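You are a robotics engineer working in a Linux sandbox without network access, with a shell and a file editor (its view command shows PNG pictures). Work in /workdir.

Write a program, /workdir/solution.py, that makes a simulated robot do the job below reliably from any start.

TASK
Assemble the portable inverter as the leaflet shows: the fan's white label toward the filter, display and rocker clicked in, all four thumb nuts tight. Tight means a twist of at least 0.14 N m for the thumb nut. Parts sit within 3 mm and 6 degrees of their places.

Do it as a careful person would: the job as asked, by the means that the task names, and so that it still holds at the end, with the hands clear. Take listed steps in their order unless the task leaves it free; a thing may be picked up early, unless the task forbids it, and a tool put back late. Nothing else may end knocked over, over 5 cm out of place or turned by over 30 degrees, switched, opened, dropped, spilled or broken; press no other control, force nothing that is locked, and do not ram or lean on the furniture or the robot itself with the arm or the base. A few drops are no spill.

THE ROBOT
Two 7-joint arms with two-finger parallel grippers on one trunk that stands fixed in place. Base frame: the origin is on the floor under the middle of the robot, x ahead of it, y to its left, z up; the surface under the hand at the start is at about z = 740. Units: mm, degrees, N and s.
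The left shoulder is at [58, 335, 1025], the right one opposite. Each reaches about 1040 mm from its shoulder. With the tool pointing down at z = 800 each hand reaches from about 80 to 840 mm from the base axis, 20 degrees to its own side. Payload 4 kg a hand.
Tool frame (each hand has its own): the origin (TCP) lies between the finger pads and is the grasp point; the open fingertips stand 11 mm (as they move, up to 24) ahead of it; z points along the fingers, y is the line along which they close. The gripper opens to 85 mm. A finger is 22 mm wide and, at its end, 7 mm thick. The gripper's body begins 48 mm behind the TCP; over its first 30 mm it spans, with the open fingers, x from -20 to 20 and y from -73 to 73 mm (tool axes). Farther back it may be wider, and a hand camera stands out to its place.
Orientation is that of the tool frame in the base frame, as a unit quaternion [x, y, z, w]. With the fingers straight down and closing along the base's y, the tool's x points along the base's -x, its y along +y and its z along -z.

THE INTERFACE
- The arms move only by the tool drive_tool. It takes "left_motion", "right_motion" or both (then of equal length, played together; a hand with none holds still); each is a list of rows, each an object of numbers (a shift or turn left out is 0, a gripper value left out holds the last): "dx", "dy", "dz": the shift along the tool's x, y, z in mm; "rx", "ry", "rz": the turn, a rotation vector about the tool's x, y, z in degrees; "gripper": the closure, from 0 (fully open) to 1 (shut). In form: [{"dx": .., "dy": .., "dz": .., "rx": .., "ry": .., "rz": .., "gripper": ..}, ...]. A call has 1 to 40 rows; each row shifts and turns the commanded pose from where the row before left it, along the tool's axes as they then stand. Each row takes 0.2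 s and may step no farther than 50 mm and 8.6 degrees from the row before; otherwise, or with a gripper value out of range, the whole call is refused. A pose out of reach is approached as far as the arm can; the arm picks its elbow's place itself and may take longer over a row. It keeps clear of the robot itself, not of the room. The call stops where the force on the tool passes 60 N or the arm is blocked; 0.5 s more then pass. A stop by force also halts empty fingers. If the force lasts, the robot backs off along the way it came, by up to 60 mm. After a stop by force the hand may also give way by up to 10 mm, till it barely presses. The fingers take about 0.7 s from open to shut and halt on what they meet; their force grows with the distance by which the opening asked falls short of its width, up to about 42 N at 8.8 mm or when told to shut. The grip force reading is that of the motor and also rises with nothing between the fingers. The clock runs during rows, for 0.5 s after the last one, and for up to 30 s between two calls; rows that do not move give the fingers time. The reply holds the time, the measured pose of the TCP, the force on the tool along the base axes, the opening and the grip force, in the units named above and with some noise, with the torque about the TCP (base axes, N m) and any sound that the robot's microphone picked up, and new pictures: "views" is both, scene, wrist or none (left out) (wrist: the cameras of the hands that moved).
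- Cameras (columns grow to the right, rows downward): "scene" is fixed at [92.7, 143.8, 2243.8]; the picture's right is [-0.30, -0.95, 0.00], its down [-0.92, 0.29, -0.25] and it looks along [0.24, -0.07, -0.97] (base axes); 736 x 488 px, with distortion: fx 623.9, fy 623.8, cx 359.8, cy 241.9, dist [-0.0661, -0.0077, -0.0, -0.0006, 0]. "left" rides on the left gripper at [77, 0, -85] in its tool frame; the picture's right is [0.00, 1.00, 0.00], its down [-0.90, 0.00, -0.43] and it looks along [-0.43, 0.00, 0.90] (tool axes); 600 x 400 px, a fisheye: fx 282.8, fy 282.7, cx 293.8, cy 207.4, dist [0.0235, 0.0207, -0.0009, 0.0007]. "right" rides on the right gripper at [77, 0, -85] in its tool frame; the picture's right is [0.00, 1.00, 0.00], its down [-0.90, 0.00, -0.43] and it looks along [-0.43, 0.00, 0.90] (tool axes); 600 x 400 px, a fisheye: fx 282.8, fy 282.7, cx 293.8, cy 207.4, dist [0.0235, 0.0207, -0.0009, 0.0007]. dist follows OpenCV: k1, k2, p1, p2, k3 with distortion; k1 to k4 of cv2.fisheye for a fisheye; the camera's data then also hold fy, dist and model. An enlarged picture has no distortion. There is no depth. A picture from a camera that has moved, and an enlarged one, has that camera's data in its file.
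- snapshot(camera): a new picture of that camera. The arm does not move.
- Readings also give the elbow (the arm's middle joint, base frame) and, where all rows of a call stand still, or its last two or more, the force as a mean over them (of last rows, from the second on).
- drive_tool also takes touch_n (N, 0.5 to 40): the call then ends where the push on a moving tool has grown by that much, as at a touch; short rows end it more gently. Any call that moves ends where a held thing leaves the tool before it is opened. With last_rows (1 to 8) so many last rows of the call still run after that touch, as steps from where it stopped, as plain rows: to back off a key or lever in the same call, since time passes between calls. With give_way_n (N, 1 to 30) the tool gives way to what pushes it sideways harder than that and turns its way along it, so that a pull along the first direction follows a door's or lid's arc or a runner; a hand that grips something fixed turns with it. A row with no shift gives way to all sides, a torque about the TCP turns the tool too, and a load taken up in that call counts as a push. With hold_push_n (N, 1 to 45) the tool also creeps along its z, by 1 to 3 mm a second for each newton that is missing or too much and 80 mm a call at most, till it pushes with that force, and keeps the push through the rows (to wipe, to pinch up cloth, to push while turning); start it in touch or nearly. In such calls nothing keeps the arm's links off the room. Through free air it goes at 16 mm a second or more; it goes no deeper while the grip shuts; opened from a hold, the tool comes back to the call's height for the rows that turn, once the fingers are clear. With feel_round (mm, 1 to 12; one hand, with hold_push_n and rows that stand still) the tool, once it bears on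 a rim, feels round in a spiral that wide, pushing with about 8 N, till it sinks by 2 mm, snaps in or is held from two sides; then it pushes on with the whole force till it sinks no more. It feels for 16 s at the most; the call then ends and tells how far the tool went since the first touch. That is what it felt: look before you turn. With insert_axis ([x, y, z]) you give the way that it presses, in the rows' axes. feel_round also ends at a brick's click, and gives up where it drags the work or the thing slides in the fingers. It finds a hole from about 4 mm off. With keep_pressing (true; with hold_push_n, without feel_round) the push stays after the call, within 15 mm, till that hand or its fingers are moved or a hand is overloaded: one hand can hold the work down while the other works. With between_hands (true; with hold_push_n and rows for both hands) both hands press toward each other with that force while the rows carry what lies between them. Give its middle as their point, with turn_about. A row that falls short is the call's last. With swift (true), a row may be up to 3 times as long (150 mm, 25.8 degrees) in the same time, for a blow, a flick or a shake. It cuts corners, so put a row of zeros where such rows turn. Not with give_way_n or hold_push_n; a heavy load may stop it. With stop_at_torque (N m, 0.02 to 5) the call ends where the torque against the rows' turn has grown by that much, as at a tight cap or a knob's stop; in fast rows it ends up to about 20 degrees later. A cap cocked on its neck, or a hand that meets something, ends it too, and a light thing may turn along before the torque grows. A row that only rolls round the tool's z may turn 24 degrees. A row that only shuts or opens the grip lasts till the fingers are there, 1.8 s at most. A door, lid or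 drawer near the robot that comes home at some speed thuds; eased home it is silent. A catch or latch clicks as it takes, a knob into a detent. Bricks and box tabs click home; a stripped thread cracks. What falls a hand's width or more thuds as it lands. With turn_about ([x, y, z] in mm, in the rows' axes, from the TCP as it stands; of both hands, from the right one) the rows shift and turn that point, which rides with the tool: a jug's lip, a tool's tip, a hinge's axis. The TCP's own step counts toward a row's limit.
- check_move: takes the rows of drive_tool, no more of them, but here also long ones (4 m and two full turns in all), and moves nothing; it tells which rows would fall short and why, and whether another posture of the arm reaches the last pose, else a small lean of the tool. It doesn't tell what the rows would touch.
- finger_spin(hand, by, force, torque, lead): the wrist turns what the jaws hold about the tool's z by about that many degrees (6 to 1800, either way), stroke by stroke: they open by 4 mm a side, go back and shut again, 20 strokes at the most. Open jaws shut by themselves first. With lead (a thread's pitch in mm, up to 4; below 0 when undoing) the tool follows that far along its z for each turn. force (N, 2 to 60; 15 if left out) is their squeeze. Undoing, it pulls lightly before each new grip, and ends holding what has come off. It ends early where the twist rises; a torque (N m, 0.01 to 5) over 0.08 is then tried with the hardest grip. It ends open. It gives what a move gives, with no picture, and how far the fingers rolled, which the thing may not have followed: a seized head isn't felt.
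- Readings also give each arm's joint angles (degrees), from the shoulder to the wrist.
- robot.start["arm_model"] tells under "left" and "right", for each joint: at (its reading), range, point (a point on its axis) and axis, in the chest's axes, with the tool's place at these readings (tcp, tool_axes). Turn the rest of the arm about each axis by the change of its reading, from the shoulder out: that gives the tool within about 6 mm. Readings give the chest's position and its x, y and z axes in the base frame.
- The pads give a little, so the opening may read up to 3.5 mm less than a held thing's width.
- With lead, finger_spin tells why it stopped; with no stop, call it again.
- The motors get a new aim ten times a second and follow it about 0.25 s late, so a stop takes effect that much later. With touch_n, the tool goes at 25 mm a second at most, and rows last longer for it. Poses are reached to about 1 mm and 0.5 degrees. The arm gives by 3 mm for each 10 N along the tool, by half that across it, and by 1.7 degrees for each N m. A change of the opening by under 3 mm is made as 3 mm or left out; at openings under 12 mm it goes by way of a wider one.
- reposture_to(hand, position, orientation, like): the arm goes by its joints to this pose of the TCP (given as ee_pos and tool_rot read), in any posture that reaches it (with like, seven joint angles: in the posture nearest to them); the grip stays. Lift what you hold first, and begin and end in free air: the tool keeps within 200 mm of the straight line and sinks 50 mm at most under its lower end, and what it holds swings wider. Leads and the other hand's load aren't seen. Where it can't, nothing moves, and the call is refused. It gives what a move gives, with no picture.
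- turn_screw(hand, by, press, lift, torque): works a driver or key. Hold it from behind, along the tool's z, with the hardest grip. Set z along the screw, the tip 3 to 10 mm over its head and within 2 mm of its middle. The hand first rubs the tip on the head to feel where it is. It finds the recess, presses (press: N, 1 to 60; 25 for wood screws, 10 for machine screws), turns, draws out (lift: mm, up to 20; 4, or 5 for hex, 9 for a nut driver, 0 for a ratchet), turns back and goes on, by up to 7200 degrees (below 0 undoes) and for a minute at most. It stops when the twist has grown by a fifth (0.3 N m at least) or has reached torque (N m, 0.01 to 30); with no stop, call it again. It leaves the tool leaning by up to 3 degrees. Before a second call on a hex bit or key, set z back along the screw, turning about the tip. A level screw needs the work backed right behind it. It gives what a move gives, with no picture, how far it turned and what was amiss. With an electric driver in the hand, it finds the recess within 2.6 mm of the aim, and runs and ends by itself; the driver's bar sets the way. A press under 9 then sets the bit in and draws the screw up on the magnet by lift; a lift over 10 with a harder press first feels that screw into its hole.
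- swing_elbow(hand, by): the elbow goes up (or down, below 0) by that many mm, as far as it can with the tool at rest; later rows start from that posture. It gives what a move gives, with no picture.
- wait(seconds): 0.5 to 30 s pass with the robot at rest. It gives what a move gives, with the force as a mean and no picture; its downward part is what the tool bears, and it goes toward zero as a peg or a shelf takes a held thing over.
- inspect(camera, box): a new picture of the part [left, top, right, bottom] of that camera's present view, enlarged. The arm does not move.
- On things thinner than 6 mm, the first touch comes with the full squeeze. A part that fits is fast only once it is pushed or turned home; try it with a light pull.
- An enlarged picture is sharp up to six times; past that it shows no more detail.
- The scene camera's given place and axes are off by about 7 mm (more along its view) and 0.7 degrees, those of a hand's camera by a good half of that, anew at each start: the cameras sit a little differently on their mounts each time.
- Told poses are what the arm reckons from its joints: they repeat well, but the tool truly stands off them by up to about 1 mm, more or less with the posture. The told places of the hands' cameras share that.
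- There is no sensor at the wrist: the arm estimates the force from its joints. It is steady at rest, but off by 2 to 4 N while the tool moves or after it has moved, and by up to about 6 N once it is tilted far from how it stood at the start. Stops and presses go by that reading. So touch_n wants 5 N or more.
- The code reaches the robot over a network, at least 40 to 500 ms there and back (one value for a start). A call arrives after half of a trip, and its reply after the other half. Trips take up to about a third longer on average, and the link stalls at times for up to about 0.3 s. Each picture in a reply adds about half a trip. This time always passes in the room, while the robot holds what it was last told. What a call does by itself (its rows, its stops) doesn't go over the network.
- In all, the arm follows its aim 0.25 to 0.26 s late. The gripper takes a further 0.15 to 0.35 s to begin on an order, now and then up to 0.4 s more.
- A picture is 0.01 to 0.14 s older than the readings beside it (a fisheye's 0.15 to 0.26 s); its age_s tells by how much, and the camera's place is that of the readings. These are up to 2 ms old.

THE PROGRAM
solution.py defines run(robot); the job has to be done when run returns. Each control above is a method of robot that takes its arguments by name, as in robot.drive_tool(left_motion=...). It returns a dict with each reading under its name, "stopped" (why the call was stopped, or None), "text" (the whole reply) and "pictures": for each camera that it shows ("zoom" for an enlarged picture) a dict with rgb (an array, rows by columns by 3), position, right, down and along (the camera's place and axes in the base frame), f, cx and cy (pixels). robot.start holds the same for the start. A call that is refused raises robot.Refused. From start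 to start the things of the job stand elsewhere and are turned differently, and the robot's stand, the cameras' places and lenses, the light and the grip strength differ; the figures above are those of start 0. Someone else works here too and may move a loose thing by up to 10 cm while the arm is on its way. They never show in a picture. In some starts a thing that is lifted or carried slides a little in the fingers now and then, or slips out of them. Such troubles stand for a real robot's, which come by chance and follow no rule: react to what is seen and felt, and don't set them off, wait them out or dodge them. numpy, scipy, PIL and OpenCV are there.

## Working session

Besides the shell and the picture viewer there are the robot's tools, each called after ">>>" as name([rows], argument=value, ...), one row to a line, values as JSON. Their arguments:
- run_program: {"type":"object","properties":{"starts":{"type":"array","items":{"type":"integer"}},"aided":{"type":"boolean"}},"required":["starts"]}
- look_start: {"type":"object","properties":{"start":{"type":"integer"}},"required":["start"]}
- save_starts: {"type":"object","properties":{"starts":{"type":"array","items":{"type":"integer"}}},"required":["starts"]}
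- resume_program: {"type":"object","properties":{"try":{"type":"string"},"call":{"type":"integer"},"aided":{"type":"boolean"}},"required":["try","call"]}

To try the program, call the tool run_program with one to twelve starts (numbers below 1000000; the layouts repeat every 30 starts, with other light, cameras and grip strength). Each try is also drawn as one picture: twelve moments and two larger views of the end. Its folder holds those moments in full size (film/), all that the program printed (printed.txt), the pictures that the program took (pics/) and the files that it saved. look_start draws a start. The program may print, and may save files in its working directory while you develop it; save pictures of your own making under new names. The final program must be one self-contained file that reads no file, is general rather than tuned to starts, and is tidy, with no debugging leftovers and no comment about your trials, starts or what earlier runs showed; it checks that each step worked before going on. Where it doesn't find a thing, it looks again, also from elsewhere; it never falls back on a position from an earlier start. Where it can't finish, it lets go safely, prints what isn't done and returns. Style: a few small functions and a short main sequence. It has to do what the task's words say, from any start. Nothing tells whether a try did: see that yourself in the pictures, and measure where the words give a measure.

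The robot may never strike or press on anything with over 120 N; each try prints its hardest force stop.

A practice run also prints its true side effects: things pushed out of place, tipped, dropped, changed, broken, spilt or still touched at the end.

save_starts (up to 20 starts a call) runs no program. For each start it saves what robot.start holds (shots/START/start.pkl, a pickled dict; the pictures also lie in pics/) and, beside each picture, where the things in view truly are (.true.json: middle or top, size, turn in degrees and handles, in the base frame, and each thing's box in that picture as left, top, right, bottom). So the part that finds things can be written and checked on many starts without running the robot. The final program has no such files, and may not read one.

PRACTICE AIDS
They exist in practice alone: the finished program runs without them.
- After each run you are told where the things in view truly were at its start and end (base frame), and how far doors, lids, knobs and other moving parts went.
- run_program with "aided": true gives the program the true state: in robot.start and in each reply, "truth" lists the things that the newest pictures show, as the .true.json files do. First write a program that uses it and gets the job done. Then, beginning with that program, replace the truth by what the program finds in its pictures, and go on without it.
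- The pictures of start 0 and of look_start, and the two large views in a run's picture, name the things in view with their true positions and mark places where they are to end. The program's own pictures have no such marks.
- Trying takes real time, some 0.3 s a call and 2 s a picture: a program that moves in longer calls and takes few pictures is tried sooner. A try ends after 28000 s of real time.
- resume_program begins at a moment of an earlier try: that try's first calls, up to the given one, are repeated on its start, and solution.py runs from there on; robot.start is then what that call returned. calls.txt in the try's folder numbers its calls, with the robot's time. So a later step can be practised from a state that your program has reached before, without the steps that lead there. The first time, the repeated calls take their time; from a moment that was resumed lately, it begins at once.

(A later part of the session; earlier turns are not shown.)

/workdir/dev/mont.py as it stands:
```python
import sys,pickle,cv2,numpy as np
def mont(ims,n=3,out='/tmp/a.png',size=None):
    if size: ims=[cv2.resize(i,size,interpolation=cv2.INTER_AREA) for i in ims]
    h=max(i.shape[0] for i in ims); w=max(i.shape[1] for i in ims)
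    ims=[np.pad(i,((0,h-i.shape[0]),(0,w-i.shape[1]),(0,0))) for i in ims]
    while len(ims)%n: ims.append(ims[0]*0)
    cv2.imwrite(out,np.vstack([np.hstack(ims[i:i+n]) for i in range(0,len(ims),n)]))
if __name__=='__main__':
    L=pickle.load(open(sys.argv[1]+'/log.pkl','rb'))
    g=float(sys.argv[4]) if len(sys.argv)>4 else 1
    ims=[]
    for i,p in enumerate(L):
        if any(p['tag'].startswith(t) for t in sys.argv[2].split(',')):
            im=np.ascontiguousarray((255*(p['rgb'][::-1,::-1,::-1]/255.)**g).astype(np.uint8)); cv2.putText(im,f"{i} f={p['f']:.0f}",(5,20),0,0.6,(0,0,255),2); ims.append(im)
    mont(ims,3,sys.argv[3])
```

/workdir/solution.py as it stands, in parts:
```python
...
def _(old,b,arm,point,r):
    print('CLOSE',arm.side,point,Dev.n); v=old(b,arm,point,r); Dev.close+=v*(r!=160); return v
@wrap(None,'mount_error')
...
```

>>> run_program(starts=[213,216,217,227,231,236,211,212,215,223,232,233])

```text
start 213: the program ran to its end; ended at 885 s after 620 calls; force stops 0; side effects: none; picture: runs/025_start213/film.png
truly, at the start (base frame, mm): inverter chassis middle [529.0, -59.0, 786.0], turned -69.0 degrees; board rail middle [376.0, -56.0, 749.0], turned -81.0 degrees; board rail middle [291.0, -14.0, 749.0], turned 97.0 degrees; tested circuit board middle [359.0, 150.0, 764.0], turned 92.0 degrees; case fan middle [364.0, -260.0, 770.0], turned -94.0 degrees; air filter middle [489.0, -314.0, 777.0], turned -79.0 degrees; louvred end plate middle [536.0, -405.0, 755.0], turned -79.0 degrees; outlet end plate middle [479.0, -264.0, 785.0], turned -79.0 degrees; inverter cover middle [546.0, 313.0, 795.0], turned -99.0 degrees; thumb nut middle [477.0, -503.0, 746.0], turned -18.0 degrees; thumb nut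 middle [709.0, -304.0, 746.0], turned 176.0 degrees; thumb nut middle [277.0, -151.0, 746.0], turned -24.0 degrees; thumb nut middle [371.0, -388.0, 746.0], turned 134.0 degrees; display module middle [333.0, -199.0, 749.0], turned 10.0 degrees; power rocker middle [354.0, -519.0, 751.0], turned -155.0 degrees; plate stand middle [489.0, -314.0, 758.0], turned -79.0 degrees
truly, at the end (base frame, mm): inverter chassis middle [529.0, -59.0, 786.0], turned -69.0 degrees; board rail middle [563.0, -38.0, 755.0], turned -70.0 degrees; board rail middle [490.0, -65.0, 755.0], turned 111.0 degrees; tested circuit board middle [526.0, -51.0, 778.0], turned -160.0 degrees; case fan middle [563.0, -149.0, 776.0], turned 42.0 degrees; air filter middle [568.0, -164.0, 776.0], turned -70.0 degrees; louvred end plate middle [574.0, -179.0, 784.0], turned -69.0 degrees; outlet end plate middle [488.0, 50.0, 784.0], turned -70.0 degrees; inverter cover middle [528.0, -58.0, 801.0], turned -70.0 degrees; thumb nut middle [534.0, 70.0, 835.0], turned 118.0 degrees; thumb nut middle [617.0, -153.0, 835.0], turned -18.0 degrees; thumb nut middle [441.0, 35.0, 835.0], turned -175.0 degrees; thumb nut middle [524.0, -188.0, 835.0], turned -12.0 degrees; display module middle [500.0, 17.0, 823.0], turned 110.0 degrees; power rocker middle [556.0, -133.0, 824.0], turned -70.0 degrees; plate stand middle [489.0, -315.0, 758.0], turned -79.0 degrees

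start 216: the program ran to its end; ended at 95 s after 47 calls; force stops 0; side effects: none; picture: runs/025_start216/film.png
truly, at the start (base frame, mm): inverter chassis middle [514.0, 46.0, 786.0], turned -95.0 degrees; board rail middle [412.0, 48.0, 749.0], turned 83.0 degrees; board rail middle [353.0, 40.0, 749.0], turned 80.0 degrees; tested circuit board middle [372.0, 300.0, 764.0], turned -3.0 degrees; case fan middle [447.0, -169.0, 770.0], turned -56.0 degrees; air filter middle [600.0, -205.0, 777.0], turned -99.0 degrees; louvred end plate middle [423.0, -333.0, 744.0], turned -131.0 degrees; outlet end plate middle [607.0, -154.0, 785.0], turned -99.0 degrees; inverter cover middle [643.0, 392.0, 795.0], turned -14.0 degrees; thumb nut middle [320.0, -213.0, 746.0], turned 167.0 degrees; thumb nut middle [335.0, -91.0, 746.0], turned -123.0 degrees; thumb nut middle [389.0, -397.0, 746.0], turned 131.0 degrees; thumb nut middle [394.0, -226.0, 746.0], turned -44.0 degrees; display module middle [577.0, -339.0, 749.0], turned 100.0 degrees; power rocker middle [648.0, 30.0, 751.0], turned -158.0 degrees; plate stand middle [600.0, -205.0, 758.0], turned -99.0 degrees
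truly, at the end (base frame, mm): inverter chassis middle [514.0, 46.0, 786.0], turned -95.0 degrees; board rail middle [412.0, 48.0, 749.0], turned 83.0 degrees; board rail middle [353.0, 40.0, 749.0], turned 80.0 degrees; tested circuit board middle [372.0, 300.0, 764.0], turned -3.0 degrees; case fan middle [447.0, -169.0, 770.0], turned -56.0 degrees; air filter middle [600.0, -205.0, 777.0], turned -99.0 degrees; louvred end plate middle [423.0, -333.0, 744.0], turned -131.0 degrees; outlet end plate middle [607.0, -154.0, 785.0], turned -99.0 degrees; inverter cover middle [643.0, 392.0, 795.0], turned -14.0 degrees; thumb nut middle [320.0, -213.0, 746.0], turned 167.0 degrees; thumb nut middle [335.0, -91.0, 746.0], turned -123.0 degrees; thumb nut middle [389.0, -397.0, 746.0], turned 131.0 degrees; thumb nut middle [394.0, -226.0, 746.0], turned -44.0 degrees; display module middle [577.0, -339.0, 749.0], turned 100.0 degrees; power rocker middle [648.0, 30.0, 751.0], turned -158.0 degrees; plate stand middle [600.0, -205.0, 758.0], turned -99.0 degrees
or: can't multiply sequence by non-int of type 'numpy.bool'

start 217: the program ran to its end; ended at 312 s after 161 calls; force stops 0; side effects: none; picture: runs/025_start217/film.png
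truly, at the start (base frame, mm): inverter chassis middle [570.0, 121.0, 786.0], turned -105.0 degrees; board rail middle [430.0, 143.0, 749.0], turned 88.0 degrees; board rail middle [358.0, 58.0, 749.0], turned 74.0 degrees; tested circuit board middle [388.0, 383.0, 764.0], turned 159.0 degrees; case fan middle [405.0, -102.0, 770.0], turned -91.0 degrees; air filter middle [561.0, -140.0, 777.0], turned -102.0 degrees; louvred end plate middle [568.0, -246.0, 755.0], turned -102.0 degrees; outlet end plate middle [571.0, -90.0, 785.0], turned -102.0 degrees; inverter cover middle [562.0, 439.0, 795.0], turned 89.0 degrees; thumb nut middle [663.0, -214.0, 746.0], turned -23.0 degrees; thumb nut middle [462.0, -336.0, 746.0], turned -121.0 degrees; thumb nut middle [426.0, 12.0, 746.0], turned 64.0 degrees; thumb nut middle [350.0, -159.0, 746.0], turned 147.0 degrees; display module middle [434.0, -212.0, 749.0], turned -88.0 degrees; power rocker middle [484.0, -434.0, 751.0], turned -8.0 degrees; plate stand middle [561.0, -140.0, 758.0], turned -102.0 degrees
truly, at the end (base frame, mm): inverter chassis middle [570.0, 121.0, 786.0], turned -105.0 degrees; board rail middle [611.0, 119.0, 755.0], turned -105.0 degrees; board rail middle [535.0, 140.0, 755.0], turned 75.0 degrees; tested circuit board middle [388.0, 383.0, 764.0], turned 159.0 degrees; case fan middle [424.0, -70.0, 750.0], turned 134.0 degrees; air filter middle [561.0, -140.0, 777.0], turned -102.0 degrees; louvred end plate middle [568.0, -246.0, 755.0], turned -102.0 degrees; outlet end plate middle [571.0, -90.0, 785.0], turned -102.0 degrees; inverter cover middle [562.0, 439.0, 795.0], turned 89.0 degrees; thumb nut middle [663.0, -214.0, 746.0], turned -23.0 degrees; thumb nut middle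 [462.0, -336.0, 746.0], turned -121.0 degrees; thumb nut middle [426.0, 12.0, 746.0], turned 64.0 degrees; thumb nut middle [350.0, -159.0, 746.0], turned 147.0 degrees; display module middle [434.0, -212.0, 749.0], turned -88.0 degrees; power rocker middle [484.0, -434.0, 751.0], turned -8.0 degrees; plate stand middle [561.0, -140.0, 758.0], turned -102.0 degrees
or: can't multiply sequence by non-int of type 'numpy.bool'

start 227: the program ran to its end; ended at 102 s after 47 calls; force stops 0; side effects: none; picture: runs/025_start227/film.png
truly, at the start (base frame, mm): inverter chassis middle [502.0, 98.0, 786.0], turned 86.0 degrees; board rail middle [339.0, 142.0, 749.0], turned -57.0 degrees; board rail middle [324.0, -39.0, 749.0], turned 105.0 degrees; tested circuit board middle [385.0, 440.0, 764.0], turned 10.0 degrees; case fan middle [426.0, -72.0, 770.0], turned -83.0 degrees; air filter middle [553.0, -164.0, 777.0], turned -82.0 degrees; louvred end plate middle [412.0, -184.0, 744.0], turned -159.0 degrees; outlet end plate middle [546.0, -113.0, 785.0], turned -82.0 degrees; inverter cover middle [529.0, 456.0, 795.0], turned -99.0 degrees; thumb nut middle [371.0, -154.0, 746.0], turned 78.0 degrees; thumb nut middle [372.0, -233.0, 746.0], turned -81.0 degrees; thumb nut middle [401.0, -314.0, 746.0], turned 162.0 degrees; thumb nut middle [598.0, -282.0, 746.0], turned 153.0 degrees; display module middle [326.0, -390.0, 749.0], turned -14.0 degrees; power rocker middle [618.0, 36.0, 751.0], turned 2.0 degrees; plate stand middle [553.0, -164.0, 758.0], turned -82.0 degrees
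truly, at the end (base frame, mm): inverter chassis middle [502.0, 98.0, 786.0], turned 86.0 degrees; board rail middle [339.0, 142.0, 749.0], turned -57.0 degrees; board rail middle [324.0, -39.0, 749.0], turned 105.0 degrees; tested circuit board middle [385.0, 440.0, 764.0], turned 10.0 degrees; case fan middle [426.0, -72.0, 770.0], turned -83.0 degrees; air filter middle [553.0, -164.0, 777.0], turned -82.0 degrees; louvred end plate middle [412.0, -184.0, 744.0], turned -159.0 degrees; outlet end plate middle [546.0, -113.0, 785.0], turned -82.0 degrees; inverter cover middle [529.0, 456.0, 795.0], turned -99.0 degrees; thumb nut middle [371.0, -154.0, 746.0], turned 78.0 degrees; thumb nut middle [372.0, -233.0, 746.0], turned -81.0 degrees; thumb nut middle [401.0, -314.0, 746.0], turned 162.0 degrees; thumb nut middle [598.0, -282.0, 746.0], turned 153.0 degrees; display module middle [326.0, -390.0, 749.0], turned -14.0 degrees; power rocker middle [618.0, 36.0, 751.0], turned 2.0 degrees; plate stand middle [553.0, -164.0, 758.0], turned -82.0 degrees
or: can't multiply sequence by non-int of type 'numpy.bool'

start 231: the program ran to its end; ended at 167 s after 48 calls; force stops 0; side effects: none; picture: runs/025_start231/film.png
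truly, at the start (base frame, mm): inverter chassis middle [658.0, 13.0, 786.0], turned -119.0 degrees; board rail middle [423.0, 20.0, 749.0], turned -100.0 degrees; board rail middle [492.0, 62.0, 749.0], turned 101.0 degrees; tested circuit board middle [518.0, 333.0, 764.0], turned -168.0 degrees; case fan middle [486.0, -118.0, 770.0], turned -79.0 degrees; air filter middle [705.0, -231.0, 777.0], turned -92.0 degrees; louvred end plate middle [772.0, -281.0, 769.0], turned -130.0 degrees; outlet end plate middle [707.0, -179.0, 785.0], turned -92.0 degrees; inverter cover middle [658.0, 313.0, 795.0], turned -93.0 degrees; thumb nut middle [584.0, -442.0, 746.0], turned -179.0 degrees; thumb nut middle [520.0, -266.0, 746.0], turned 89.0 degrees; thumb nut middle [554.0, -385.0, 746.0], turned -129.0 degrees; thumb nut middle [495.0, -351.0, 746.0], turned -83.0 degrees; display module middle [577.0, -221.0, 749.0], turned 110.0 degrees; power rocker middle [498.0, -485.0, 751.0], turned 69.0 degrees; plate stand middle [705.0, -231.0, 758.0], turned -92.0 degrees
truly, at the end (base frame, mm): inverter chassis middle [658.0, 13.0, 786.0], turned -119.0 degrees; board rail middle [423.0, 20.0, 749.0], turned -100.0 degrees; board rail middle [492.0, 62.0, 749.0], turned 101.0 degrees; tested circuit board middle [518.0, 333.0, 764.0], turned -168.0 degrees; case fan middle [486.0, -118.0, 770.0], turned -79.0 degrees; air filter middle [705.0, -231.0, 777.0], turned -92.0 degrees; louvred end plate middle [772.0, -281.0, 769.0], turned -130.0 degrees; outlet end plate middle [707.0, -179.0, 785.0], turned -92.0 degrees; inverter cover middle [658.0, 313.0, 795.0], turned -93.0 degrees; thumb nut middle [584.0, -442.0, 746.0], turned -179.0 degrees; thumb nut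 middle [520.0, -266.0, 746.0], turned 89.0 degrees; thumb nut middle [554.0, -385.0, 746.0], turned -129.0 degrees; thumb nut middle [495.0, -351.0, 746.0], turned -83.0 degrees; display module middle [577.0, -221.0, 749.0], turned 110.0 degrees; power rocker middle [498.0, -485.0, 751.0], turned 69.0 degrees; plate stand middle [705.0, -231.0, 758.0], turned -92.0 degrees
or: can't multiply sequence by non-int of type 'numpy.bool'

start 236: the program ran to its end; ended at 121 s after 47 calls; force stops 0; side effects: none; picture: runs/025_start236/film.png
truly, at the start (base frame, mm): inverter chassis middle [653.0, 146.0, 786.0], turned -99.0 degrees; board rail middle [767.0, 65.0, 749.0], turned 84.0 degrees; board rail middle [482.0, 201.0, 749.0], turned -150.0 degrees; tested circuit board middle [513.0, 429.0, 764.0], turned -33.0 degrees; case fan middle [610.0, -47.0, 770.0], turned -90.0 degrees; air filter middle [661.0, -197.0, 777.0], turned -111.0 degrees; louvred end plate middle [618.0, -281.0, 747.0], turned -90.0 degrees; outlet end plate middle [679.0, -149.0, 785.0], turned -111.0 degrees; inverter cover middle [694.0, 439.0, 795.0], turned -83.0 degrees; thumb nut middle [544.0, -79.0, 746.0], turned 61.0 degrees; thumb nut middle [471.0, -28.0, 746.0], turned -156.0 degrees; thumb nut middle [632.0, -375.0, 746.0], turned 97.0 degrees; thumb nut middle [541.0, -244.0, 746.0], turned -38.0 degrees; display module middle [525.0, -405.0, 749.0], turned -125.0 degrees; power rocker middle [531.0, 43.0, 751.0], turned 1.0 degrees; plate stand middle [661.0, -197.0, 758.0], turned -111.0 degrees
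truly, at the end (base frame, mm): inverter chassis middle [653.0, 146.0, 786.0], turned -99.0 degrees; board rail middle [767.0, 65.0, 749.0], turned 84.0 degrees; board rail middle [482.0, 201.0, 749.0], turned -150.0 degrees; tested circuit board middle [513.0, 429.0, 764.0], turned -33.0 degrees; case fan middle [610.0, -47.0, 770.0], turned -90.0 degrees; air filter middle [661.0, -197.0, 777.0], turned -111.0 degrees; louvred end plate middle [618.0, -281.0, 747.0], turned -90.0 degrees; outlet end plate middle [679.0, -149.0, 785.0], turned -111.0 degrees; inverter cover middle [694.0, 439.0, 795.0], turned -83.0 degrees; thumb nut middle [544.0, -79.0, 746.0], turned 61.0 degrees; thumb nut middle [471.0, -28.0, 746.0], turned -156.0 degrees; thumb nut middle [632.0, -375.0, 746.0], turned 97.0 degrees; thumb nut middle [541.0, -244.0, 746.0], turned -38.0 degrees; display module middle [525.0, -405.0, 749.0], turned -125.0 degrees; power rocker middle [531.0, 43.0, 751.0], turned 1.0 degrees; plate stand middle [661.0, -197.0, 758.0], turned -111.0 degrees
or: can't multiply sequence by non-int of type 'numpy.bool'

start 211: the program ran to its end; ended at 1353 s after 725 calls; force stops 0; side effects: none; picture: runs/025_start211/film.png
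truly, at the start (base frame, mm): inverter chassis middle [645.0, -20.0, 786.0], turned 83.0 degrees; board rail middle [539.0, -79.0, 749.0], turned -86.0 degrees; board rail middle [472.0, -13.0, 749.0], turned -88.0 degrees; tested circuit board middle [468.0, 280.0, 764.0], turned -1.0 degrees; case fan middle [520.0, -237.0, 770.0], turned -75.0 degrees; air filter middle [637.0, -277.0, 777.0], turned -94.0 degrees; louvred end plate middle [722.0, -271.0, 755.0], turned -4.0 degrees; outlet end plate middle [640.0, -225.0, 785.0], turned -94.0 degrees; inverter cover middle [657.0, 312.0, 795.0], turned 117.0 degrees; thumb nut middle [586.0, -509.0, 746.0], turned -3.0 degrees; thumb nut middle [721.0, -441.0, 746.0], turned -48.0 degrees; thumb nut middle [512.0, -477.0, 746.0], turned -74.0 degrees; thumb nut middle [517.0, -404.0, 746.0], turned 130.0 degrees; display module middle [527.0, -546.0, 749.0], turned -8.0 degrees; power rocker middle [501.0, -322.0, 751.0], turned -120.0 degrees; plate stand middle [637.0, -277.0, 758.0], turned -94.0 degrees
truly, at the end (base frame, mm): inverter chassis middle [645.0, -20.0, 786.0], turned 83.0 degrees; board rail middle [605.0, -23.0, 755.0], turned 83.0 degrees; board rail middle [683.0, -33.0, 755.0], turned -97.0 degrees; tested circuit board middle [644.0, -28.0, 778.0], turned -7.0 degrees; case fan middle [657.0, 75.0, 776.0], turned 147.0 degrees; air filter middle [659.0, 90.0, 776.0], turned -97.0 degrees; louvred end plate middle [661.0, 107.0, 784.0], turned 83.0 degrees; outlet end plate middle [631.0, -136.0, 784.0], turned 83.0 degrees; inverter cover middle [645.0, -21.0, 801.0], turned 83.0 degrees; thumb nut middle [581.0, -132.0, 835.0], turned -129.0 degrees; thumb nut middle [679.0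, -145.0, 835.0], turned 170.0 degrees; thumb nut middle [709.0, 91.0, 835.0], turned -165.0 degrees; thumb nut middle [611.0, 104.0, 835.0], turned -14.0 degrees; display module middle [635.0, -100.0, 823.0], turned -97.0 degrees; power rocker middle [655.0, 59.0, 824.0], turned -97.0 degrees; plate stand middle [637.0, -277.0, 758.0], turned -94.0 degrees

start 212: the program ran to its end; ended at 1078 s after 695 calls; force stops 0; side effects: none; picture: runs/025_start212/film.png
truly, at the start (base frame, mm): inverter chassis middle [523.0, -58.0, 786.0], turned -95.0 degrees; board rail middle [425.0, -9.0, 749.0], turned 88.0 degrees; board rail middle [359.0, -57.0, 749.0], turned 75.0 degrees; tested circuit board middle [427.0, 268.0, 764.0], turned 133.0 degrees; case fan middle [391.0, -234.0, 770.0], turned -98.0 degrees; air filter middle [593.0, -305.0, 777.0], turned -86.0 degrees; louvred end plate middle [506.0, -312.0, 754.0], turned -176.0 degrees; outlet end plate middle [590.0, -253.0, 785.0], turned -86.0 degrees; inverter cover middle [601.0, 277.0, 795.0], turned -89.0 degrees; thumb nut middle [425.0, -481.0, 746.0], turned 63.0 degrees; thumb nut middle [375.0, -363.0, 746.0], turned 21.0 degrees; thumb nut middle [636.0, -21.0, 746.0], turned -163.0 degrees; thumb nut middle [676.0, -90.0, 746.0], turned -143.0 degrees; display module middle [518.0, -469.0, 749.0], turned -109.0 degrees; power rocker middle [623.0, -455.0, 751.0], turned -159.0 degrees; plate stand middle [593.0, -305.0, 758.0], turned -86.0 degrees
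truly, at the end (base frame, mm): inverter chassis middle [523.0, -58.0, 786.0], turned -95.0 degrees; board rail middle [563.0, -54.0, 755.0], turned -95.0 degrees; board rail middle [485.0, -47.0, 755.0], turned 85.0 degrees; tested circuit board middle [524.0, -51.0, 778.0], turned 175.0 degrees; case fan middle [515.0, -154.0, 776.0], turned 94.0 degrees; air filter middle [514.0, -170.0, 776.0], turned -95.0 degrees; louvred end plate middle [513.0, -186.0, 784.0], turned -95.0 degrees; outlet end plate middle [533.0, 57.0, 784.0], turned -95.0 degrees; inverter cover middle [524.0, -58.0, 801.0], turned -95.0 degrees; thumb nut middle [425.0, -481.0, 746.0], turned 63.0 degrees; thumb nut middle [375.0, -363.0, 746.0], turned 21.0 degrees; thumb nut middle [606.0, -9.0, 746.0], turned -65.0 degrees; thumb nut middle [562.0, -181.0, 835.0], turned -9.0 degrees; display module middle [530.0, 22.0, 823.0], turned 85.0 degrees; power rocker middle [517.0, -138.0, 824.0], turned -95.0 degrees; plate stand middle [593.0, -305.0, 758.0], turned -86.0 degrees

start 215: the program ran to its end; ended at 1341 s after 748 calls; force stops 0; side effects: none; picture: runs/025_start215/film.png
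truly, at the start (base frame, mm): inverter chassis middle [627.0, 85.0, 786.0], turned -73.0 degrees; board rail middle [484.0, 108.0, 749.0], turned -101.0 degrees; board rail middle [397.0, 152.0, 749.0], turned -89.0 degrees; tested circuit board middle [457.0, 311.0, 764.0], turned -93.0 degrees; case fan middle [474.0, -95.0, 770.0], turned -96.0 degrees; air filter middle [633.0, -158.0, 777.0], turned -90.0 degrees; louvred end plate middle [500.0, -224.0, 750.0], turned -161.0 degrees; outlet end plate middle [633.0, -107.0, 785.0], turned -90.0 degrees; inverter cover middle [625.0, 515.0, 795.0], turned 59.0 degrees; thumb nut middle [620.0, -376.0, 746.0], turned 84.0 degrees; thumb nut middle [419.0, -242.0, 746.0], turned -149.0 degrees; thumb nut middle [722.0, -102.0, 746.0], turned -55.0 degrees; thumb nut middle [492.0, -406.0, 746.0], turned 92.0 degrees; display module middle [483.0, -18.0, 749.0], turned -167.0 degrees; power rocker middle [414.0, -31.0, 751.0], turned 68.0 degrees; inverter leaflet middle [858.0, 175.0, 873.0], turned -91.0 degrees
truly, at the end (base frame, mm): inverter chassis middle [608.0, 90.0, 786.0], turned -81.0 degrees; board rail middle [645.0, 105.0, 755.0], turned -81.0 degrees; board rail middle [568.0, 92.0, 755.0], turned 99.0 degrees; tested circuit board middle [607.0, 98.0, 778.0], turned -171.0 degrees; case fan middle [624.0, -4.0, 776.0], turned -12.0 degrees; air filter middle [626.0, -20.0, 776.0], turned -80.0 degrees; louvred end plate middle [629.0, -36.0, 784.0], turned -81.0 degrees; outlet end plate middle [590.0, 205.0, 784.0], turned -81.0 degrees; inverter cover middle [608.0, 91.0, 801.0], turned -81.0 degrees; thumb nut middle [578.0, -35.0, 835.0], turned -167.0 degrees; thumb nut middle [541.0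, 200.0, 835.0], turned 49.0 degrees; thumb nut middle [676.0, -19.0, 835.0], turned 34.0 degrees; thumb nut middle [638.0, 216.0, 835.0], turned -157.0 degrees; display module middle [595.0, 170.0, 823.0], turned 99.0 degrees; power rocker middle [621.0, 12.0, 824.0], turned 101.0 degrees; plate stand middle [633.0, -158.0, 758.0], turned -90.0 degrees

start 223: the program ran to its end; ended at 591 s after 318 calls; force stops 0; side effects: none; picture: runs/025_start223/film.png
truly, at the start (base frame, mm): inverter chassis middle [632.0, 148.0, 786.0], turned -93.0 degrees; board rail middle [502.0, 121.0, 749.0], turned -91.0 degrees; board rail middle [453.0, 109.0, 749.0], turned 96.0 degrees; tested circuit board middle [509.0, 439.0, 764.0], turned -177.0 degrees; case fan middle [535.0, -93.0, 770.0], turned -58.0 degrees; air filter middle [687.0, -155.0, 777.0], turned -66.0 degrees; louvred end plate middle [729.0, -248.0, 755.0], turned -66.0 degrees; outlet end plate middle [666.0, -108.0, 785.0], turned -66.0 degrees; inverter cover middle [723.0, 470.0, 795.0], turned 34.0 degrees; thumb nut middle [653.0, -20.0, 746.0], turned -16.0 degrees; thumb nut middle [497.0, -24.0, 746.0], turned -80.0 degrees; thumb nut middle [737.0, 103.0, 746.0], turned -176.0 degrees; thumb nut middle [452.0, -267.0, 746.0], turned 24.0 degrees; display module middle [463.0, -147.0, 749.0], turned 95.0 degrees; power rocker middle [583.0, -309.0, 751.0], turned 64.0 degrees; plate stand middle [687.0, -155.0, 758.0], turned -66.0 degrees
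truly, at the end (base frame, mm): inverter chassis middle [631.0, 148.0, 786.0], turned -93.0 degrees; board rail middle [671.0, 153.0, 755.0], turned -93.0 degrees; board rail middle [593.0, 158.0, 755.0], turned 87.0 degrees; tested circuit board middle [509.0, 439.0, 764.0], turned -177.0 degrees; case fan middle [626.0, 52.0, 776.0], turned 66.0 degrees; air filter middle [624.0, 36.0, 783.0], turned -93.0 degrees; louvred end plate middle [729.0, -248.0, 755.0], turned -66.0 degrees; outlet end plate middle [666.0, -108.0, 785.0], turned -66.0 degrees; inverter cover middle [723.0, 470.0, 795.0], turned 34.0 degrees; thumb nut middle [653.0, -20.0, 746.0], turned -16.0 degrees; thumb nut middle [497.0, -24.0, 746.0], turned -80.0 degrees; thumb nut middle [737.0, 103.0, 746.0], turned -176.0 degrees; thumb nut middle [452.0, -267.0, 746.0], turned 24.0 degrees; display module middle [463.0, -147.0, 749.0], turned 95.0 degrees; power rocker middle [583.0, -309.0, 751.0], turned 64.0 degrees; plate stand middle [687.0, -155.0, 758.0], turned -66.0 degrees

start 232: the program ran to its end; ended at 1647 s after 787 calls; force stops 0; side effects: none; picture: runs/025_start232/film.png
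truly, at the start (base frame, mm): inverter chassis middle [694.0, 166.0, 786.0], turned -75.0 degrees; board rail middle [555.0, 152.0, 749.0], turned -101.0 degrees; board rail middle [475.0, 90.0, 749.0], turned -83.0 degrees; tested circuit board middle [518.0, 401.0, 764.0], turned -171.0 degrees; case fan middle [517.0, -112.0, 770.0], turned -100.0 degrees; air filter middle [694.0, -125.0, 777.0], turned -90.0 degrees; louvred end plate middle [534.0, -376.0, 750.0], turned -148.0 degrees; outlet end plate middle [694.0, -74.0, 785.0], turned -90.0 degrees; inverter cover middle [739.0, 495.0, 795.0], turned -96.0 degrees; thumb nut middle [595.0, -100.0, 746.0], turned 72.0 degrees; thumb nut middle [534.0, -169.0, 746.0], turned 92.0 degrees; thumb nut middle [610.0, -252.0, 746.0], turned 143.0 degrees; thumb nut middle [603.0, -200.0, 746.0], turned -114.0 degrees; display module middle [668.0, -338.0, 749.0], turned 170.0 degrees; power rocker middle [788.0, -51.0, 751.0], turned 131.0 degrees; plate stand middle [694.0, -125.0, 758.0], turned -90.0 degrees
truly, at the end (base frame, mm): inverter chassis middle [660.0, 179.0, 786.0], turned -91.0 degrees; board rail middle [699.0, 186.0, 755.0], turned -91.0 degrees; board rail middle [621.0, 187.0, 755.0], turned 89.0 degrees; tested circuit board middle [660.0, 187.0, 778.0], turned 179.0 degrees; case fan middle [657.0, 82.0, 776.0], turned 25.0 degrees; air filter middle [658.0, 65.0, 776.0], turned -91.0 degrees; louvred end plate middle [657.0, 50.0, 784.0], turned -91.0 degrees; outlet end plate middle [662.0, 294.0, 784.0], turned -91.0 degrees; inverter cover middle [660.0, 179.0, 801.0], turned -91.0 degrees; thumb nut middle [707.0, 59.0, 835.0], turned 83.0 degrees; thumb nut middle [612.0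, 299.0, 835.0], turned -153.0 degrees; thumb nut middle [711.0, 297.0, 835.0], turned 175.0 degrees; thumb nut middle [608.0, 61.0, 835.0], turned -29.0 degrees; display module middle [661.0, 259.0, 823.0], turned -91.0 degrees; power rocker middle [658.0, 99.0, 824.0], turned 89.0 degrees; plate stand middle [694.0, -126.0, 758.0], turned -90.0 degrees

start 233: the program ran to its end; ended at 1172 s after 754 calls; force stops 0; side effects: none; picture: runs/025_start233/film.png
truly, at the start (base frame, mm): inverter chassis middle [682.0, 87.0, 786.0], turned -91.0 degrees; board rail middle [549.0, 171.0, 749.0], turned -121.0 degrees; board rail middle [446.0, 102.0, 749.0], turned 91.0 degrees; tested circuit board middle [482.0, 369.0, 764.0], turned -27.0 degrees; case fan middle [551.0, -79.0, 770.0], turned -83.0 degrees; air filter middle [670.0, -160.0, 777.0], turned -95.0 degrees; louvred end plate middle [479.0, -344.0, 750.0], turned 133.0 degrees; outlet end plate middle [675.0, -109.0, 785.0], turned -95.0 degrees; inverter cover middle [643.0, 409.0, 795.0], turned -93.0 degrees; thumb nut middle [788.0, -138.0, 746.0], turned 98.0 degrees; thumb nut middle [446.0, -110.0, 746.0], turned 6.0 degrees; thumb nut middle [545.0, -239.0, 746.0], turned 177.0 degrees; thumb nut middle [795.0, -256.0, 746.0], turned 132.0 degrees; display module middle [662.0, -371.0, 749.0], turned 146.0 degrees; power rocker middle [491.0, 1.0, 751.0], turned 147.0 degrees; inverter leaflet middle [906.0, 186.0, 873.0], turned -83.0 degrees
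truly, at the end (base frame, mm): inverter chassis middle [665.0, 76.0, 786.0], turned -99.0 degrees; board rail middle [705.0, 78.0, 755.0], turned -99.0 degrees; board rail middle [628.0, 90.0, 755.0], turned 81.0 degrees; tested circuit board middle [667.0, 83.0, 778.0], turned 171.0 degrees; case fan middle [650.0, -19.0, 776.0], turned 17.0 degrees; air filter middle [648.0, -35.0, 776.0], turned -99.0 degrees; louvred end plate middle [645.0, -51.0, 784.0], turned -99.0 degrees; outlet end plate middle [683.0, 190.0, 784.0], turned -99.0 degrees; inverter cover middle [665.0, 76.0, 801.0], turned -99.0 degrees; thumb nut middle [695.0, -50.0, 835.0], turned 163.0 degrees; thumb nut middle [635.0, 201.0, 835.0], turned 104.0 degrees; thumb nut middle [598.0, -34.0, 835.0], turned -10.0 degrees; thumb nut middle [733.0, 185.0, 835.0], turned -160.0 degrees; display module middle [678.0, 155.0, 823.0], turned 81.0 degrees; power rocker middle [653.0, -3.0, 825.0], turned -99.0 degrees; plate stand middle [670.0, -160.0, 758.0], turned -95.0 degrees
```

```bash
cd /workdir; tail -8 runs/025_start216/log.txt | cut -c1-200; sed -i 's/Dev.close+=v\*(r!=160)/Dev.close+=v*int(r!=160)/' dev/hook.py; Q=1 python dev/sum.py '025*' | cut -c1-1500
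```

```text
  File "solution.py", line 1985, in <lambda>
    else: old=getattr(owner,name); setattr(owner,name,lambda *a,**k:f(old,*a,**k))
                                                                    ~^^^^^^^^^^^^
  File "solution.py", line 2011, in _
    print('CLOSE',arm.side,point,Dev.n); v=old(b,arm,point,r); Dev.close+=v*(r!=160); return v
                                                                          ~^^~~~~~~~
TypeError: can't multiply sequence by non-int of type 'numpy.bool'
== END call=47 t=95.0 real=184 cpu=29
## 025_start211 L1
!The inverter is assembled. | !== END call=725 t=1352.5 real=1798 cpu=74
## 025_start212 L2
rail@41 [r16 t0] !the rail is not where it should be <take_hold>reach_for>refit> | filter@197 [r3 t0] !feel H(-1.6,-0.4,7.8) E(1.0,8.7) E(-2.2,-1.9) | outlet@304 [r2 t0] !LEFT !the outlet slipped from the fingers <feel_to>drive>call> | nut@586 [l22 t0] !LEFT !the nut slipped from the fingers <feel_to>drive>call> | nut@623 [r22 t15] !the nut is not where it should be <take_hold>reach_for>refit> | nut@658 [r22 t15] !the nut is not where it should be <take_hold>reach_for>refit> | nut@693 !no hand gets at the nut and its place <WHERE persist>mount>fetch> | !Not done: nut, nut, nut | !== END call=695 t=1077.9 real=1386 cpu=96
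## 025_start213 L3
!The inverter is assembled. | !== END call=620 t=884.9 real=1307 cpu=69
## 025_start215 L5
fan@137 [r20 t0] !feel H(-2.9,1.3,0.0) E(-1.5,-1.9) | board@227 [l51 t0] !the board is not where it should be <take_hold>reach_for>refit> | rocker@496 [l31 t0] !feel ~'snap' H(1.4,1.8,-0.7) E(-1.3,-1.3) | !The inverter is assembled. | !== END call=748 t=1340.8 real=1855 cpu=87
## 025_start216 L6
!TypeError: can't multiply sequence by non-int of type 'numpy.bool' | !== END call=47 t=95.0 real=184 cpu=29
## 025_start217 L7
fan@115 [r20 t0] !~'thud' !LEFT !the fan slipped from the fingers <travel>swing_to>call> | !TypeError: can't multiply sequence by non-int of type 'numpy.bool' | !== END call=161 t=311.5 real=412 cpu=45
## 025_start223 L13
filter@164 [r3 t0] !feel H(2.7,-0.8,8.4) E(3.9,0.5) [l60 t45] !something is in the way of the filter <pick_up>take_hold>reach_for> | filter@255 [r3 t40] !the filter is not where it should be <take_hold>reach_for>refit> | filter@288 [l60 t45] !the filter is not where it should be <take_hold>reach_for>refit> | filter@313 [l60 t45] !the filter is not where it should be <take_hold>reach_for>refit> | !Not done: filter, board, outlet, louvre, cover, display, rocker, nut, nut, nut, nut | !== END call=318 t=590.7 real=773 cpu=62
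## 025_start227 L17
!TypeError: can't multiply sequence by non-int of type 'numpy.bool' | !== END call=47 t=101.1 real=154 cpu=27
## 025_start231 L21
!TypeError: can't multiply sequence by non-int of type 'numpy.bool' | !== END call=48 t=165.6 real=207 cpu=32
## 025_start232 L22
rail@99 [l16 t0] !the rail is not where it should be <take_hold>reach_for>refit> | !The inverter is assembled. | !== END call=787 t=1646.4 real=2053 cpu=90
## 025_start233 L23
rail@41 [l16 t0] !feel H(-1.5,-1.3,0.3) E(-0.8,0.1) | rocker@482 [r31 t0] !feel ~'snap' H(0.0,2.3,0.8) E(-0.5,-0.5) | nut@525 [r22 t15] !~'thud' !LEFT !the nut slipped from the fingers <travel>swing_to>call> | !The inverter is assembled. | !== END call=754 t=1172.3 real=1681 cpu=83
## 025_start236 L26
!TypeError: can't multiply sequence by non-int of type 'numpy.bool' | !== END call=47 t=120.9 real=198 cpu=37
```

```bash
cd /workdir && cat dev/lg.sh; ALL=1 W=210 dev/lg.sh '025_start223' 'STEP 3 filter call=164' 'Trouble' | tail -52
```

```text
#!/bin/sh
# lg.sh RUN 'start pattern' ['end pattern'] : compact log; ALL=1 keeps plain moves
f=$(ls -d /workdir/runs/$1 | head -1)/log.txt
awk "/$2/,/${3:-NEVERMATCH}/" $f | grep -v '^   ' | grep -v '^  File' | grep -v 'FIT side_view' | { [ -n "$ALL" ] && cat || grep -v '^  #.* drive_ . [0-9]*  p=.*op=[0-9.]*/[0-9.]*   $'; } | sed -e "s/, 'insert_axis': \[[^]]*\]//" -e 's/; the commanded pose.*//' -e "s/{'touch_n': \([0-9.]*\)}/T\1/" -e 's/np.float64//g' -e 's/\(\.[0-9][0-9]\)[0-9]*/\1/g' -e 's/  */ /g' | cut -c1-${W:-220}
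 #165 t=294.1 drive_ l 3 p=[625.4, 51.5, 899.1] F=[0.0, -0.7, -1.4] op=59.6/0.0 
 #166 t=297.9 repost l p=[456.4, 445.2, 1078.3] F=[-0.8, -0.1, -0.6] op=59.6/0.0 [-37 14 0 92 -29 80 -76] 
 #167 t=299.3 drive_ l 1 p=[456.1, 445.0, 1077.8] F=[-1.1, 0.1, -0.4] op=85.3/0.1 
 #168 t=306.5 repost r p=[685.2, -156.7, 890.6] F=[0.5, 0.0, -0.2] op=85.3/0.0 [15 54 0 49 0 77 8] 
 FIT refit filter v[170] s=0.80 c=1.00 n=[40] d=[ 0.42 -1.06 0. 0. 0. 0.46]
 #171 t=310.0 drive_ r 1 p=[685.1, -156.7, 890.8] F=[0.5, 0.1, -0.2] op=13.2/0.0 
 #172 t=311.3 drive_ r 3 p=[686.3, -155.8, 851.9] F=[2.1, 0.0, 0.1] op=13.2/0.0 
 FIT refit filter v[174] s=0.71 c=1.00 n=[49] d=[ 0.03 -0.05 0. 0. 0. -0.18]
 #175 t=314.0 drive_ r 1 p=[686.3, -155.7, 849.1] F=[0.6, 0.8, 0.3] op=13.2/0.0 
 #176 t=316.1 drive_ r 7 T8.0 p=[686.4, -155.6, 823.8] F=[-0.6, -0.3, 0.0] op=13.2/0.0 
 #177 t=317.6 drive_ r 1 p=[686.4, -155.7, 823.9] F=[-0.4, -0.5, 0.1] op=4.1/37.2 
 #178 t=319.4 drive_ r 5 p=[686.4, -155.9, 859.1] F=[0.2, 0.0, 0.1] op=4.1/37.4 
 #179 t=320.9 drive_ r 4 p=[686.6, -155.9, 956.5] F=[1.1, 0.0, -0.3] op=4.1/37.6 
 #180 t=324.1 repost r p=[625.3, 35.9, 957.2] F=[0.9, -0.9, -0.4] op=4.1/38.2 [ 33 59 1 27 -1 94 -35] 
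 FIT refit chassis v[182] s=0.76 c=0.98 n=[457] d=[ 0.31 -0.1 -0. 0. 0. 0.04]
 FIT refit filter v[184, 186] s=0.83 c=0.99 n=[43, 200] d=[-0.05 0.4 0.69 0.53 0.52 0.06]
 #187 t=331.1 drive_ r 3 p=[625.2, 34.9, 923.3] F=[0.0, 0.0, -0.9] op=4.1/37.8 
 #188 t=335.3 drive_ r 17 T8.0 p=[625.4, 35.6, 839.5] F=[0.2, -0.3, 0.7] op=4.1/37.9 
 FIT refit chassis v[190] s=0.77 c=1.00 n=[141] d=[-0.33 0.37 -0. 0. 0. -0. ]
 FIT refit filter v[190, 192] s=0.77 c=0.99 n=[49, 69] d=[ 0.54 -0.42 -0.75 0.16 -1.11 -0.23]
 #193 t=340.2 drive_ r 1 T8.0 p=[625.6, 36.7, 840.7] F=[0.7, 1.1, 0.0] op=4.1/37.7 
 FIT refit chassis v[195] s=0.74 c=1.00 n=[152] d=[ 0.06 -0.08 -0. 0. 0. -0. ]
 FIT refit filter v[195, 197] s=0.78 c=0.99 n=[51, 71] d=[ 0.17 0.41 0.08 0.08 -0.15 0.01]
 #198 t=344.9 drive_ r 1 T8.0 p=[625.6, 36.7, 841.1] F=[0.7, 1.1, 0.1] op=4.1/37.9 
 FIT refit chassis v[200] s=0.73 c=1.00 n=[152] d=[-0.03 -0.03 -0. 0. 0. -0. ]
 FIT refit filter v[200, 202] s=0.78 c=0.99 n=[51, 71] d=[-0.01 -0.09 0.08 0.04 0.04 -0.03]
 #203 t=349.8 drive_ r 1 T8.0 p=[625.6, 36.7, 841.1] F=[0.6, 1.2, 0.0] op=4.1/37.7 
 #204 t=351.9 drive_ r 7 T10 p=[626.0, 36.6, 836.5] F=[-2.1, 0.2, 5.9] op=4.1/37.3 
 #205 t=352.8 drive_ r 1 T10 p=[626.1, 36.7, 836.4] F=[-1.9, 0.3, 5.8] op=4.1/37.7 
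 #206 t=353.8 drive_ r 1 T10 p=[626.1, 36.7, 836.4] F=[-2.3, 0.0, 7.3] op=4.1/37.5 
 #207 t=356.1 drive_ r 8 {'hold_push_n': 16} p=[625.9, 39.0, 835.7] F=[-5.0, -0.6, 15.8] op=4.1/38.0 
 #208 t=373.0 drive_ r 8 {'hold_push_n': 20, 'feel_round': 3} p=[625.6, 38.1, 831.2] F=[-3.4, 1.0, 8.1] op=4.1/38.2 the right tool went since the first touch: [-0.2, -1.1, -4.5]
HEIGHT filter True [ 2.68 -0.77 8.42 -0.23 -0.27 1.21] hold [ 1.02 0.73 0.1 0.8 -0.71 -0.19]
 #209 t=374.8 drive_ r 1 p=[625.4, 37.7, 830.9] F=[-0.2, 0.4, -0.4] op=12.7/0.1 
 #210 t=376.3 drive_ r 4 p=[626.9, 34.8, 858.6] F=[0.8, -0.5, -0.2] op=12.7/0.0 
 #211 t=377.2 drive_ r 1 p=[625.0, 38.2, 858.2] F=[0.2, 0.5, -0.2] op=12.7/0.0 
 #212 t=378.8 drive_ r 1 p=[625.2, 38.1, 858.5] F=[0.2, 0.4, -0.2] op=60.1/0.1 
 FIT refit filter v[214, 216] s=0.48 c=0.94 n=[67, 59] d=[-2.33 -1.81 1.4 -0.03 0.12 -0.91]
 FIT refit filter v[214, 216] s=0.56 c=0.90 n=[41, 31] d=[ 1.11 -0.48 -7.94 0.36 0.66 -1.68]
ERROR filter 3.86 0.52
TAKE filter left w=60 tilt=45 cost=8.7 lean=0 grip=[ 20.12 -0. 45.12 -166.3 0. 68.88]
 #217 t=384.5 drive_ r 2 p=[625.1, 38.7, 899.5] F=[-0.2, -0.9, -1.0] op=60.1/0.1 
 #218 t=389.6 repost r p=[456.2, -148.6, 1078.0] F=[1.9, 1.0, -0.2] op=60.1/0.1 [ 13 4 4 104 -26 57 -118] 
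 #219 t=391.0 drive_ r 1 p=[456.4, -148.4, 1077.9] F=[1.9, 1.0, -0.3] op=84.8/0.1 
 #220 t=393.8 repost l p=[629.1, 79.2, 906.5] F=[-1.2, -1.0, -0.9] op=85.3/0.0 [ 2 50 -1 74 -50 67 -64] 
 FIT refit filter v[222] s=0.49 c=0.78 n=[40] d=[ 0.37 8.14 -0.02 0.01 -0. -0.99]
 #223 t=396.8 drive_ l 1 p=[629.0, 79.6, 906.6] F=[-1.4, -1.4, -0.7] op=69.2/0.2 
 #224 t=398.8 drive_ l 6 p=[621.9, 81.0, 811.0] F=[-0.8, -0.3, -0.5] op=69.2/0.0 
 FIT refit filter v[226] s=0.67 c=0.44 n=[27] d=[ 0.47 0.07 0. -0. 0. 0.02]
 #227 t=401.5 drive_ l 1 p=[622.0, 78.7, 808.7] F=[-0.6, -1.1, -1.0] op=69.2/0.2 
 #228 t=403.6 drive_ l 7 T8.0 p=[621.6, 61.7, 791.7] F=[0.9, -0.2, 0.5] op=70.0/1.9 
Trouble: something is in the way of the filter
```

```bash
cd /workdir && export OMP_NUM_THREADS=1 OPENBLAS_NUM_THREADS=1; cat dev/ov.py; cat dev/meas.py | head -40; S=600 python dev/ov.py 025_start223 200 202 214 216 222 226
```

```text
import sys,glob,cv2,os
sys.path.insert(0,'/workdir/dev')
from mont import mont
run=glob.glob(f'/workdir/runs/{sys.argv[1]}')[0]; ims=[]
for a in sys.argv[2:]:
    for f in sorted(glob.glob(f'{run}/ov/{a}*.jpg')) or sorted(glob.glob(f'{run}/pics/{a}*.png')) or sorted(glob.glob(f'{run}/{a}')):
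        im=cv2.imread(f); cv2.putText(im,os.path.basename(f)[:-4],(5,25),0,0.9,(0,255,255),2); ims.append(im)
s=int(os.environ.get('S',420)); mont(ims,min(len(ims),4 if len(ims)!=6 else 3),size=(s,s*ims[0].shape[0]//ims[0].shape[1]))
# generic re-measuring: make(params)->shape; groups=[(views,pose,freedoms,others)]
def measure(make,p0,groups,spreads=(5,3,2,2,1.5,1.5),prior=0.3):
    p=np.array(p0,float); poses=[g[1] for g in groups]
    for sp in spreads:
        sh=make(*p); A=[];b=[];W=[]; n=len(p)+sum(len(g[2]) for g in groups); o=len(p)
        ds=[make(*(p+0.01*e)) for e in np.eye(len(p))]
        for (views,_,fr,oth),pose in zip(groups,poses):
            for v in views:
                P,Wy=marks_from(v,sh,pose); s=visible_marks(v,sh,pose,oth)
                sl,g=scan_across(v,P[s],Wy[s],int(2*sp)+2); off,cl=nearest_edges(sl,sp)
                J=np.zeros((s.sum(),n))
                for i,d in enumerate(ds):
                    if len(d.marks)==len(sh.marks): J[:,i]=((marks_from(v,d,pose)[0][s]-P[s])*g).sum(1)/0.01
                J[:,o:o+len(fr)]=np.hstack([g,np.radians(np.cross(P[s]-apply(pose,sh.middle),g))])[:,fr]
                A.append(J);b.append(off);W.append(cl)
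            o+=len(fr)
        A=np.vstack(A);b=np.hstack(b);W=np.hstack(W);x=np.zeros(n)
        for _ in range(5):
            w=W**2/(1+((b-A@x)/(0.7*sp))**2)**2; H=(A.T*w)@A+prior*np.eye(n); x=np.linalg.solve(H,(A.T*w)@b)
        p+=x[:len(p)]; o=len(p)
        for k,g in enumerate(groups): poses[k]=moved(poses[k],middle_of(sh,poses[k]),x[o:o+len(g[2])]@np.eye(6)[list(g[2])]); o+=len(g[2])
    print('p',p,'\nsd',np.sqrt(np.diag(np.linalg.inv(H)))[:len(p)],'rms',np.sqrt(np.average((b-A@x)**2,weights=w)))
    return p,poses
def load_fits(r):
    F=unpickle(rundir(r)+'/fits.pkl')
    for f in F:
        oth=[]
        for p,bx in f['others']:
            s=Shape()
            for b in bx: s.solid(*b.T)
            oth.append((p,s))
        f['others']=oth; f['ns']=[v[0] for v in f['views']]; f['run']=r
    return F
def fit_views(f):
    V=load_views(f['run'],lambda m:m['n'] in f['ns']); out=[]
    for n,pose,op in f['views']:
        v=V[n]; v.pose=pose; v.open=np.unpackbits(op).reshape(v.open.shape).astype('f4'); out.append(v)
    return out
```

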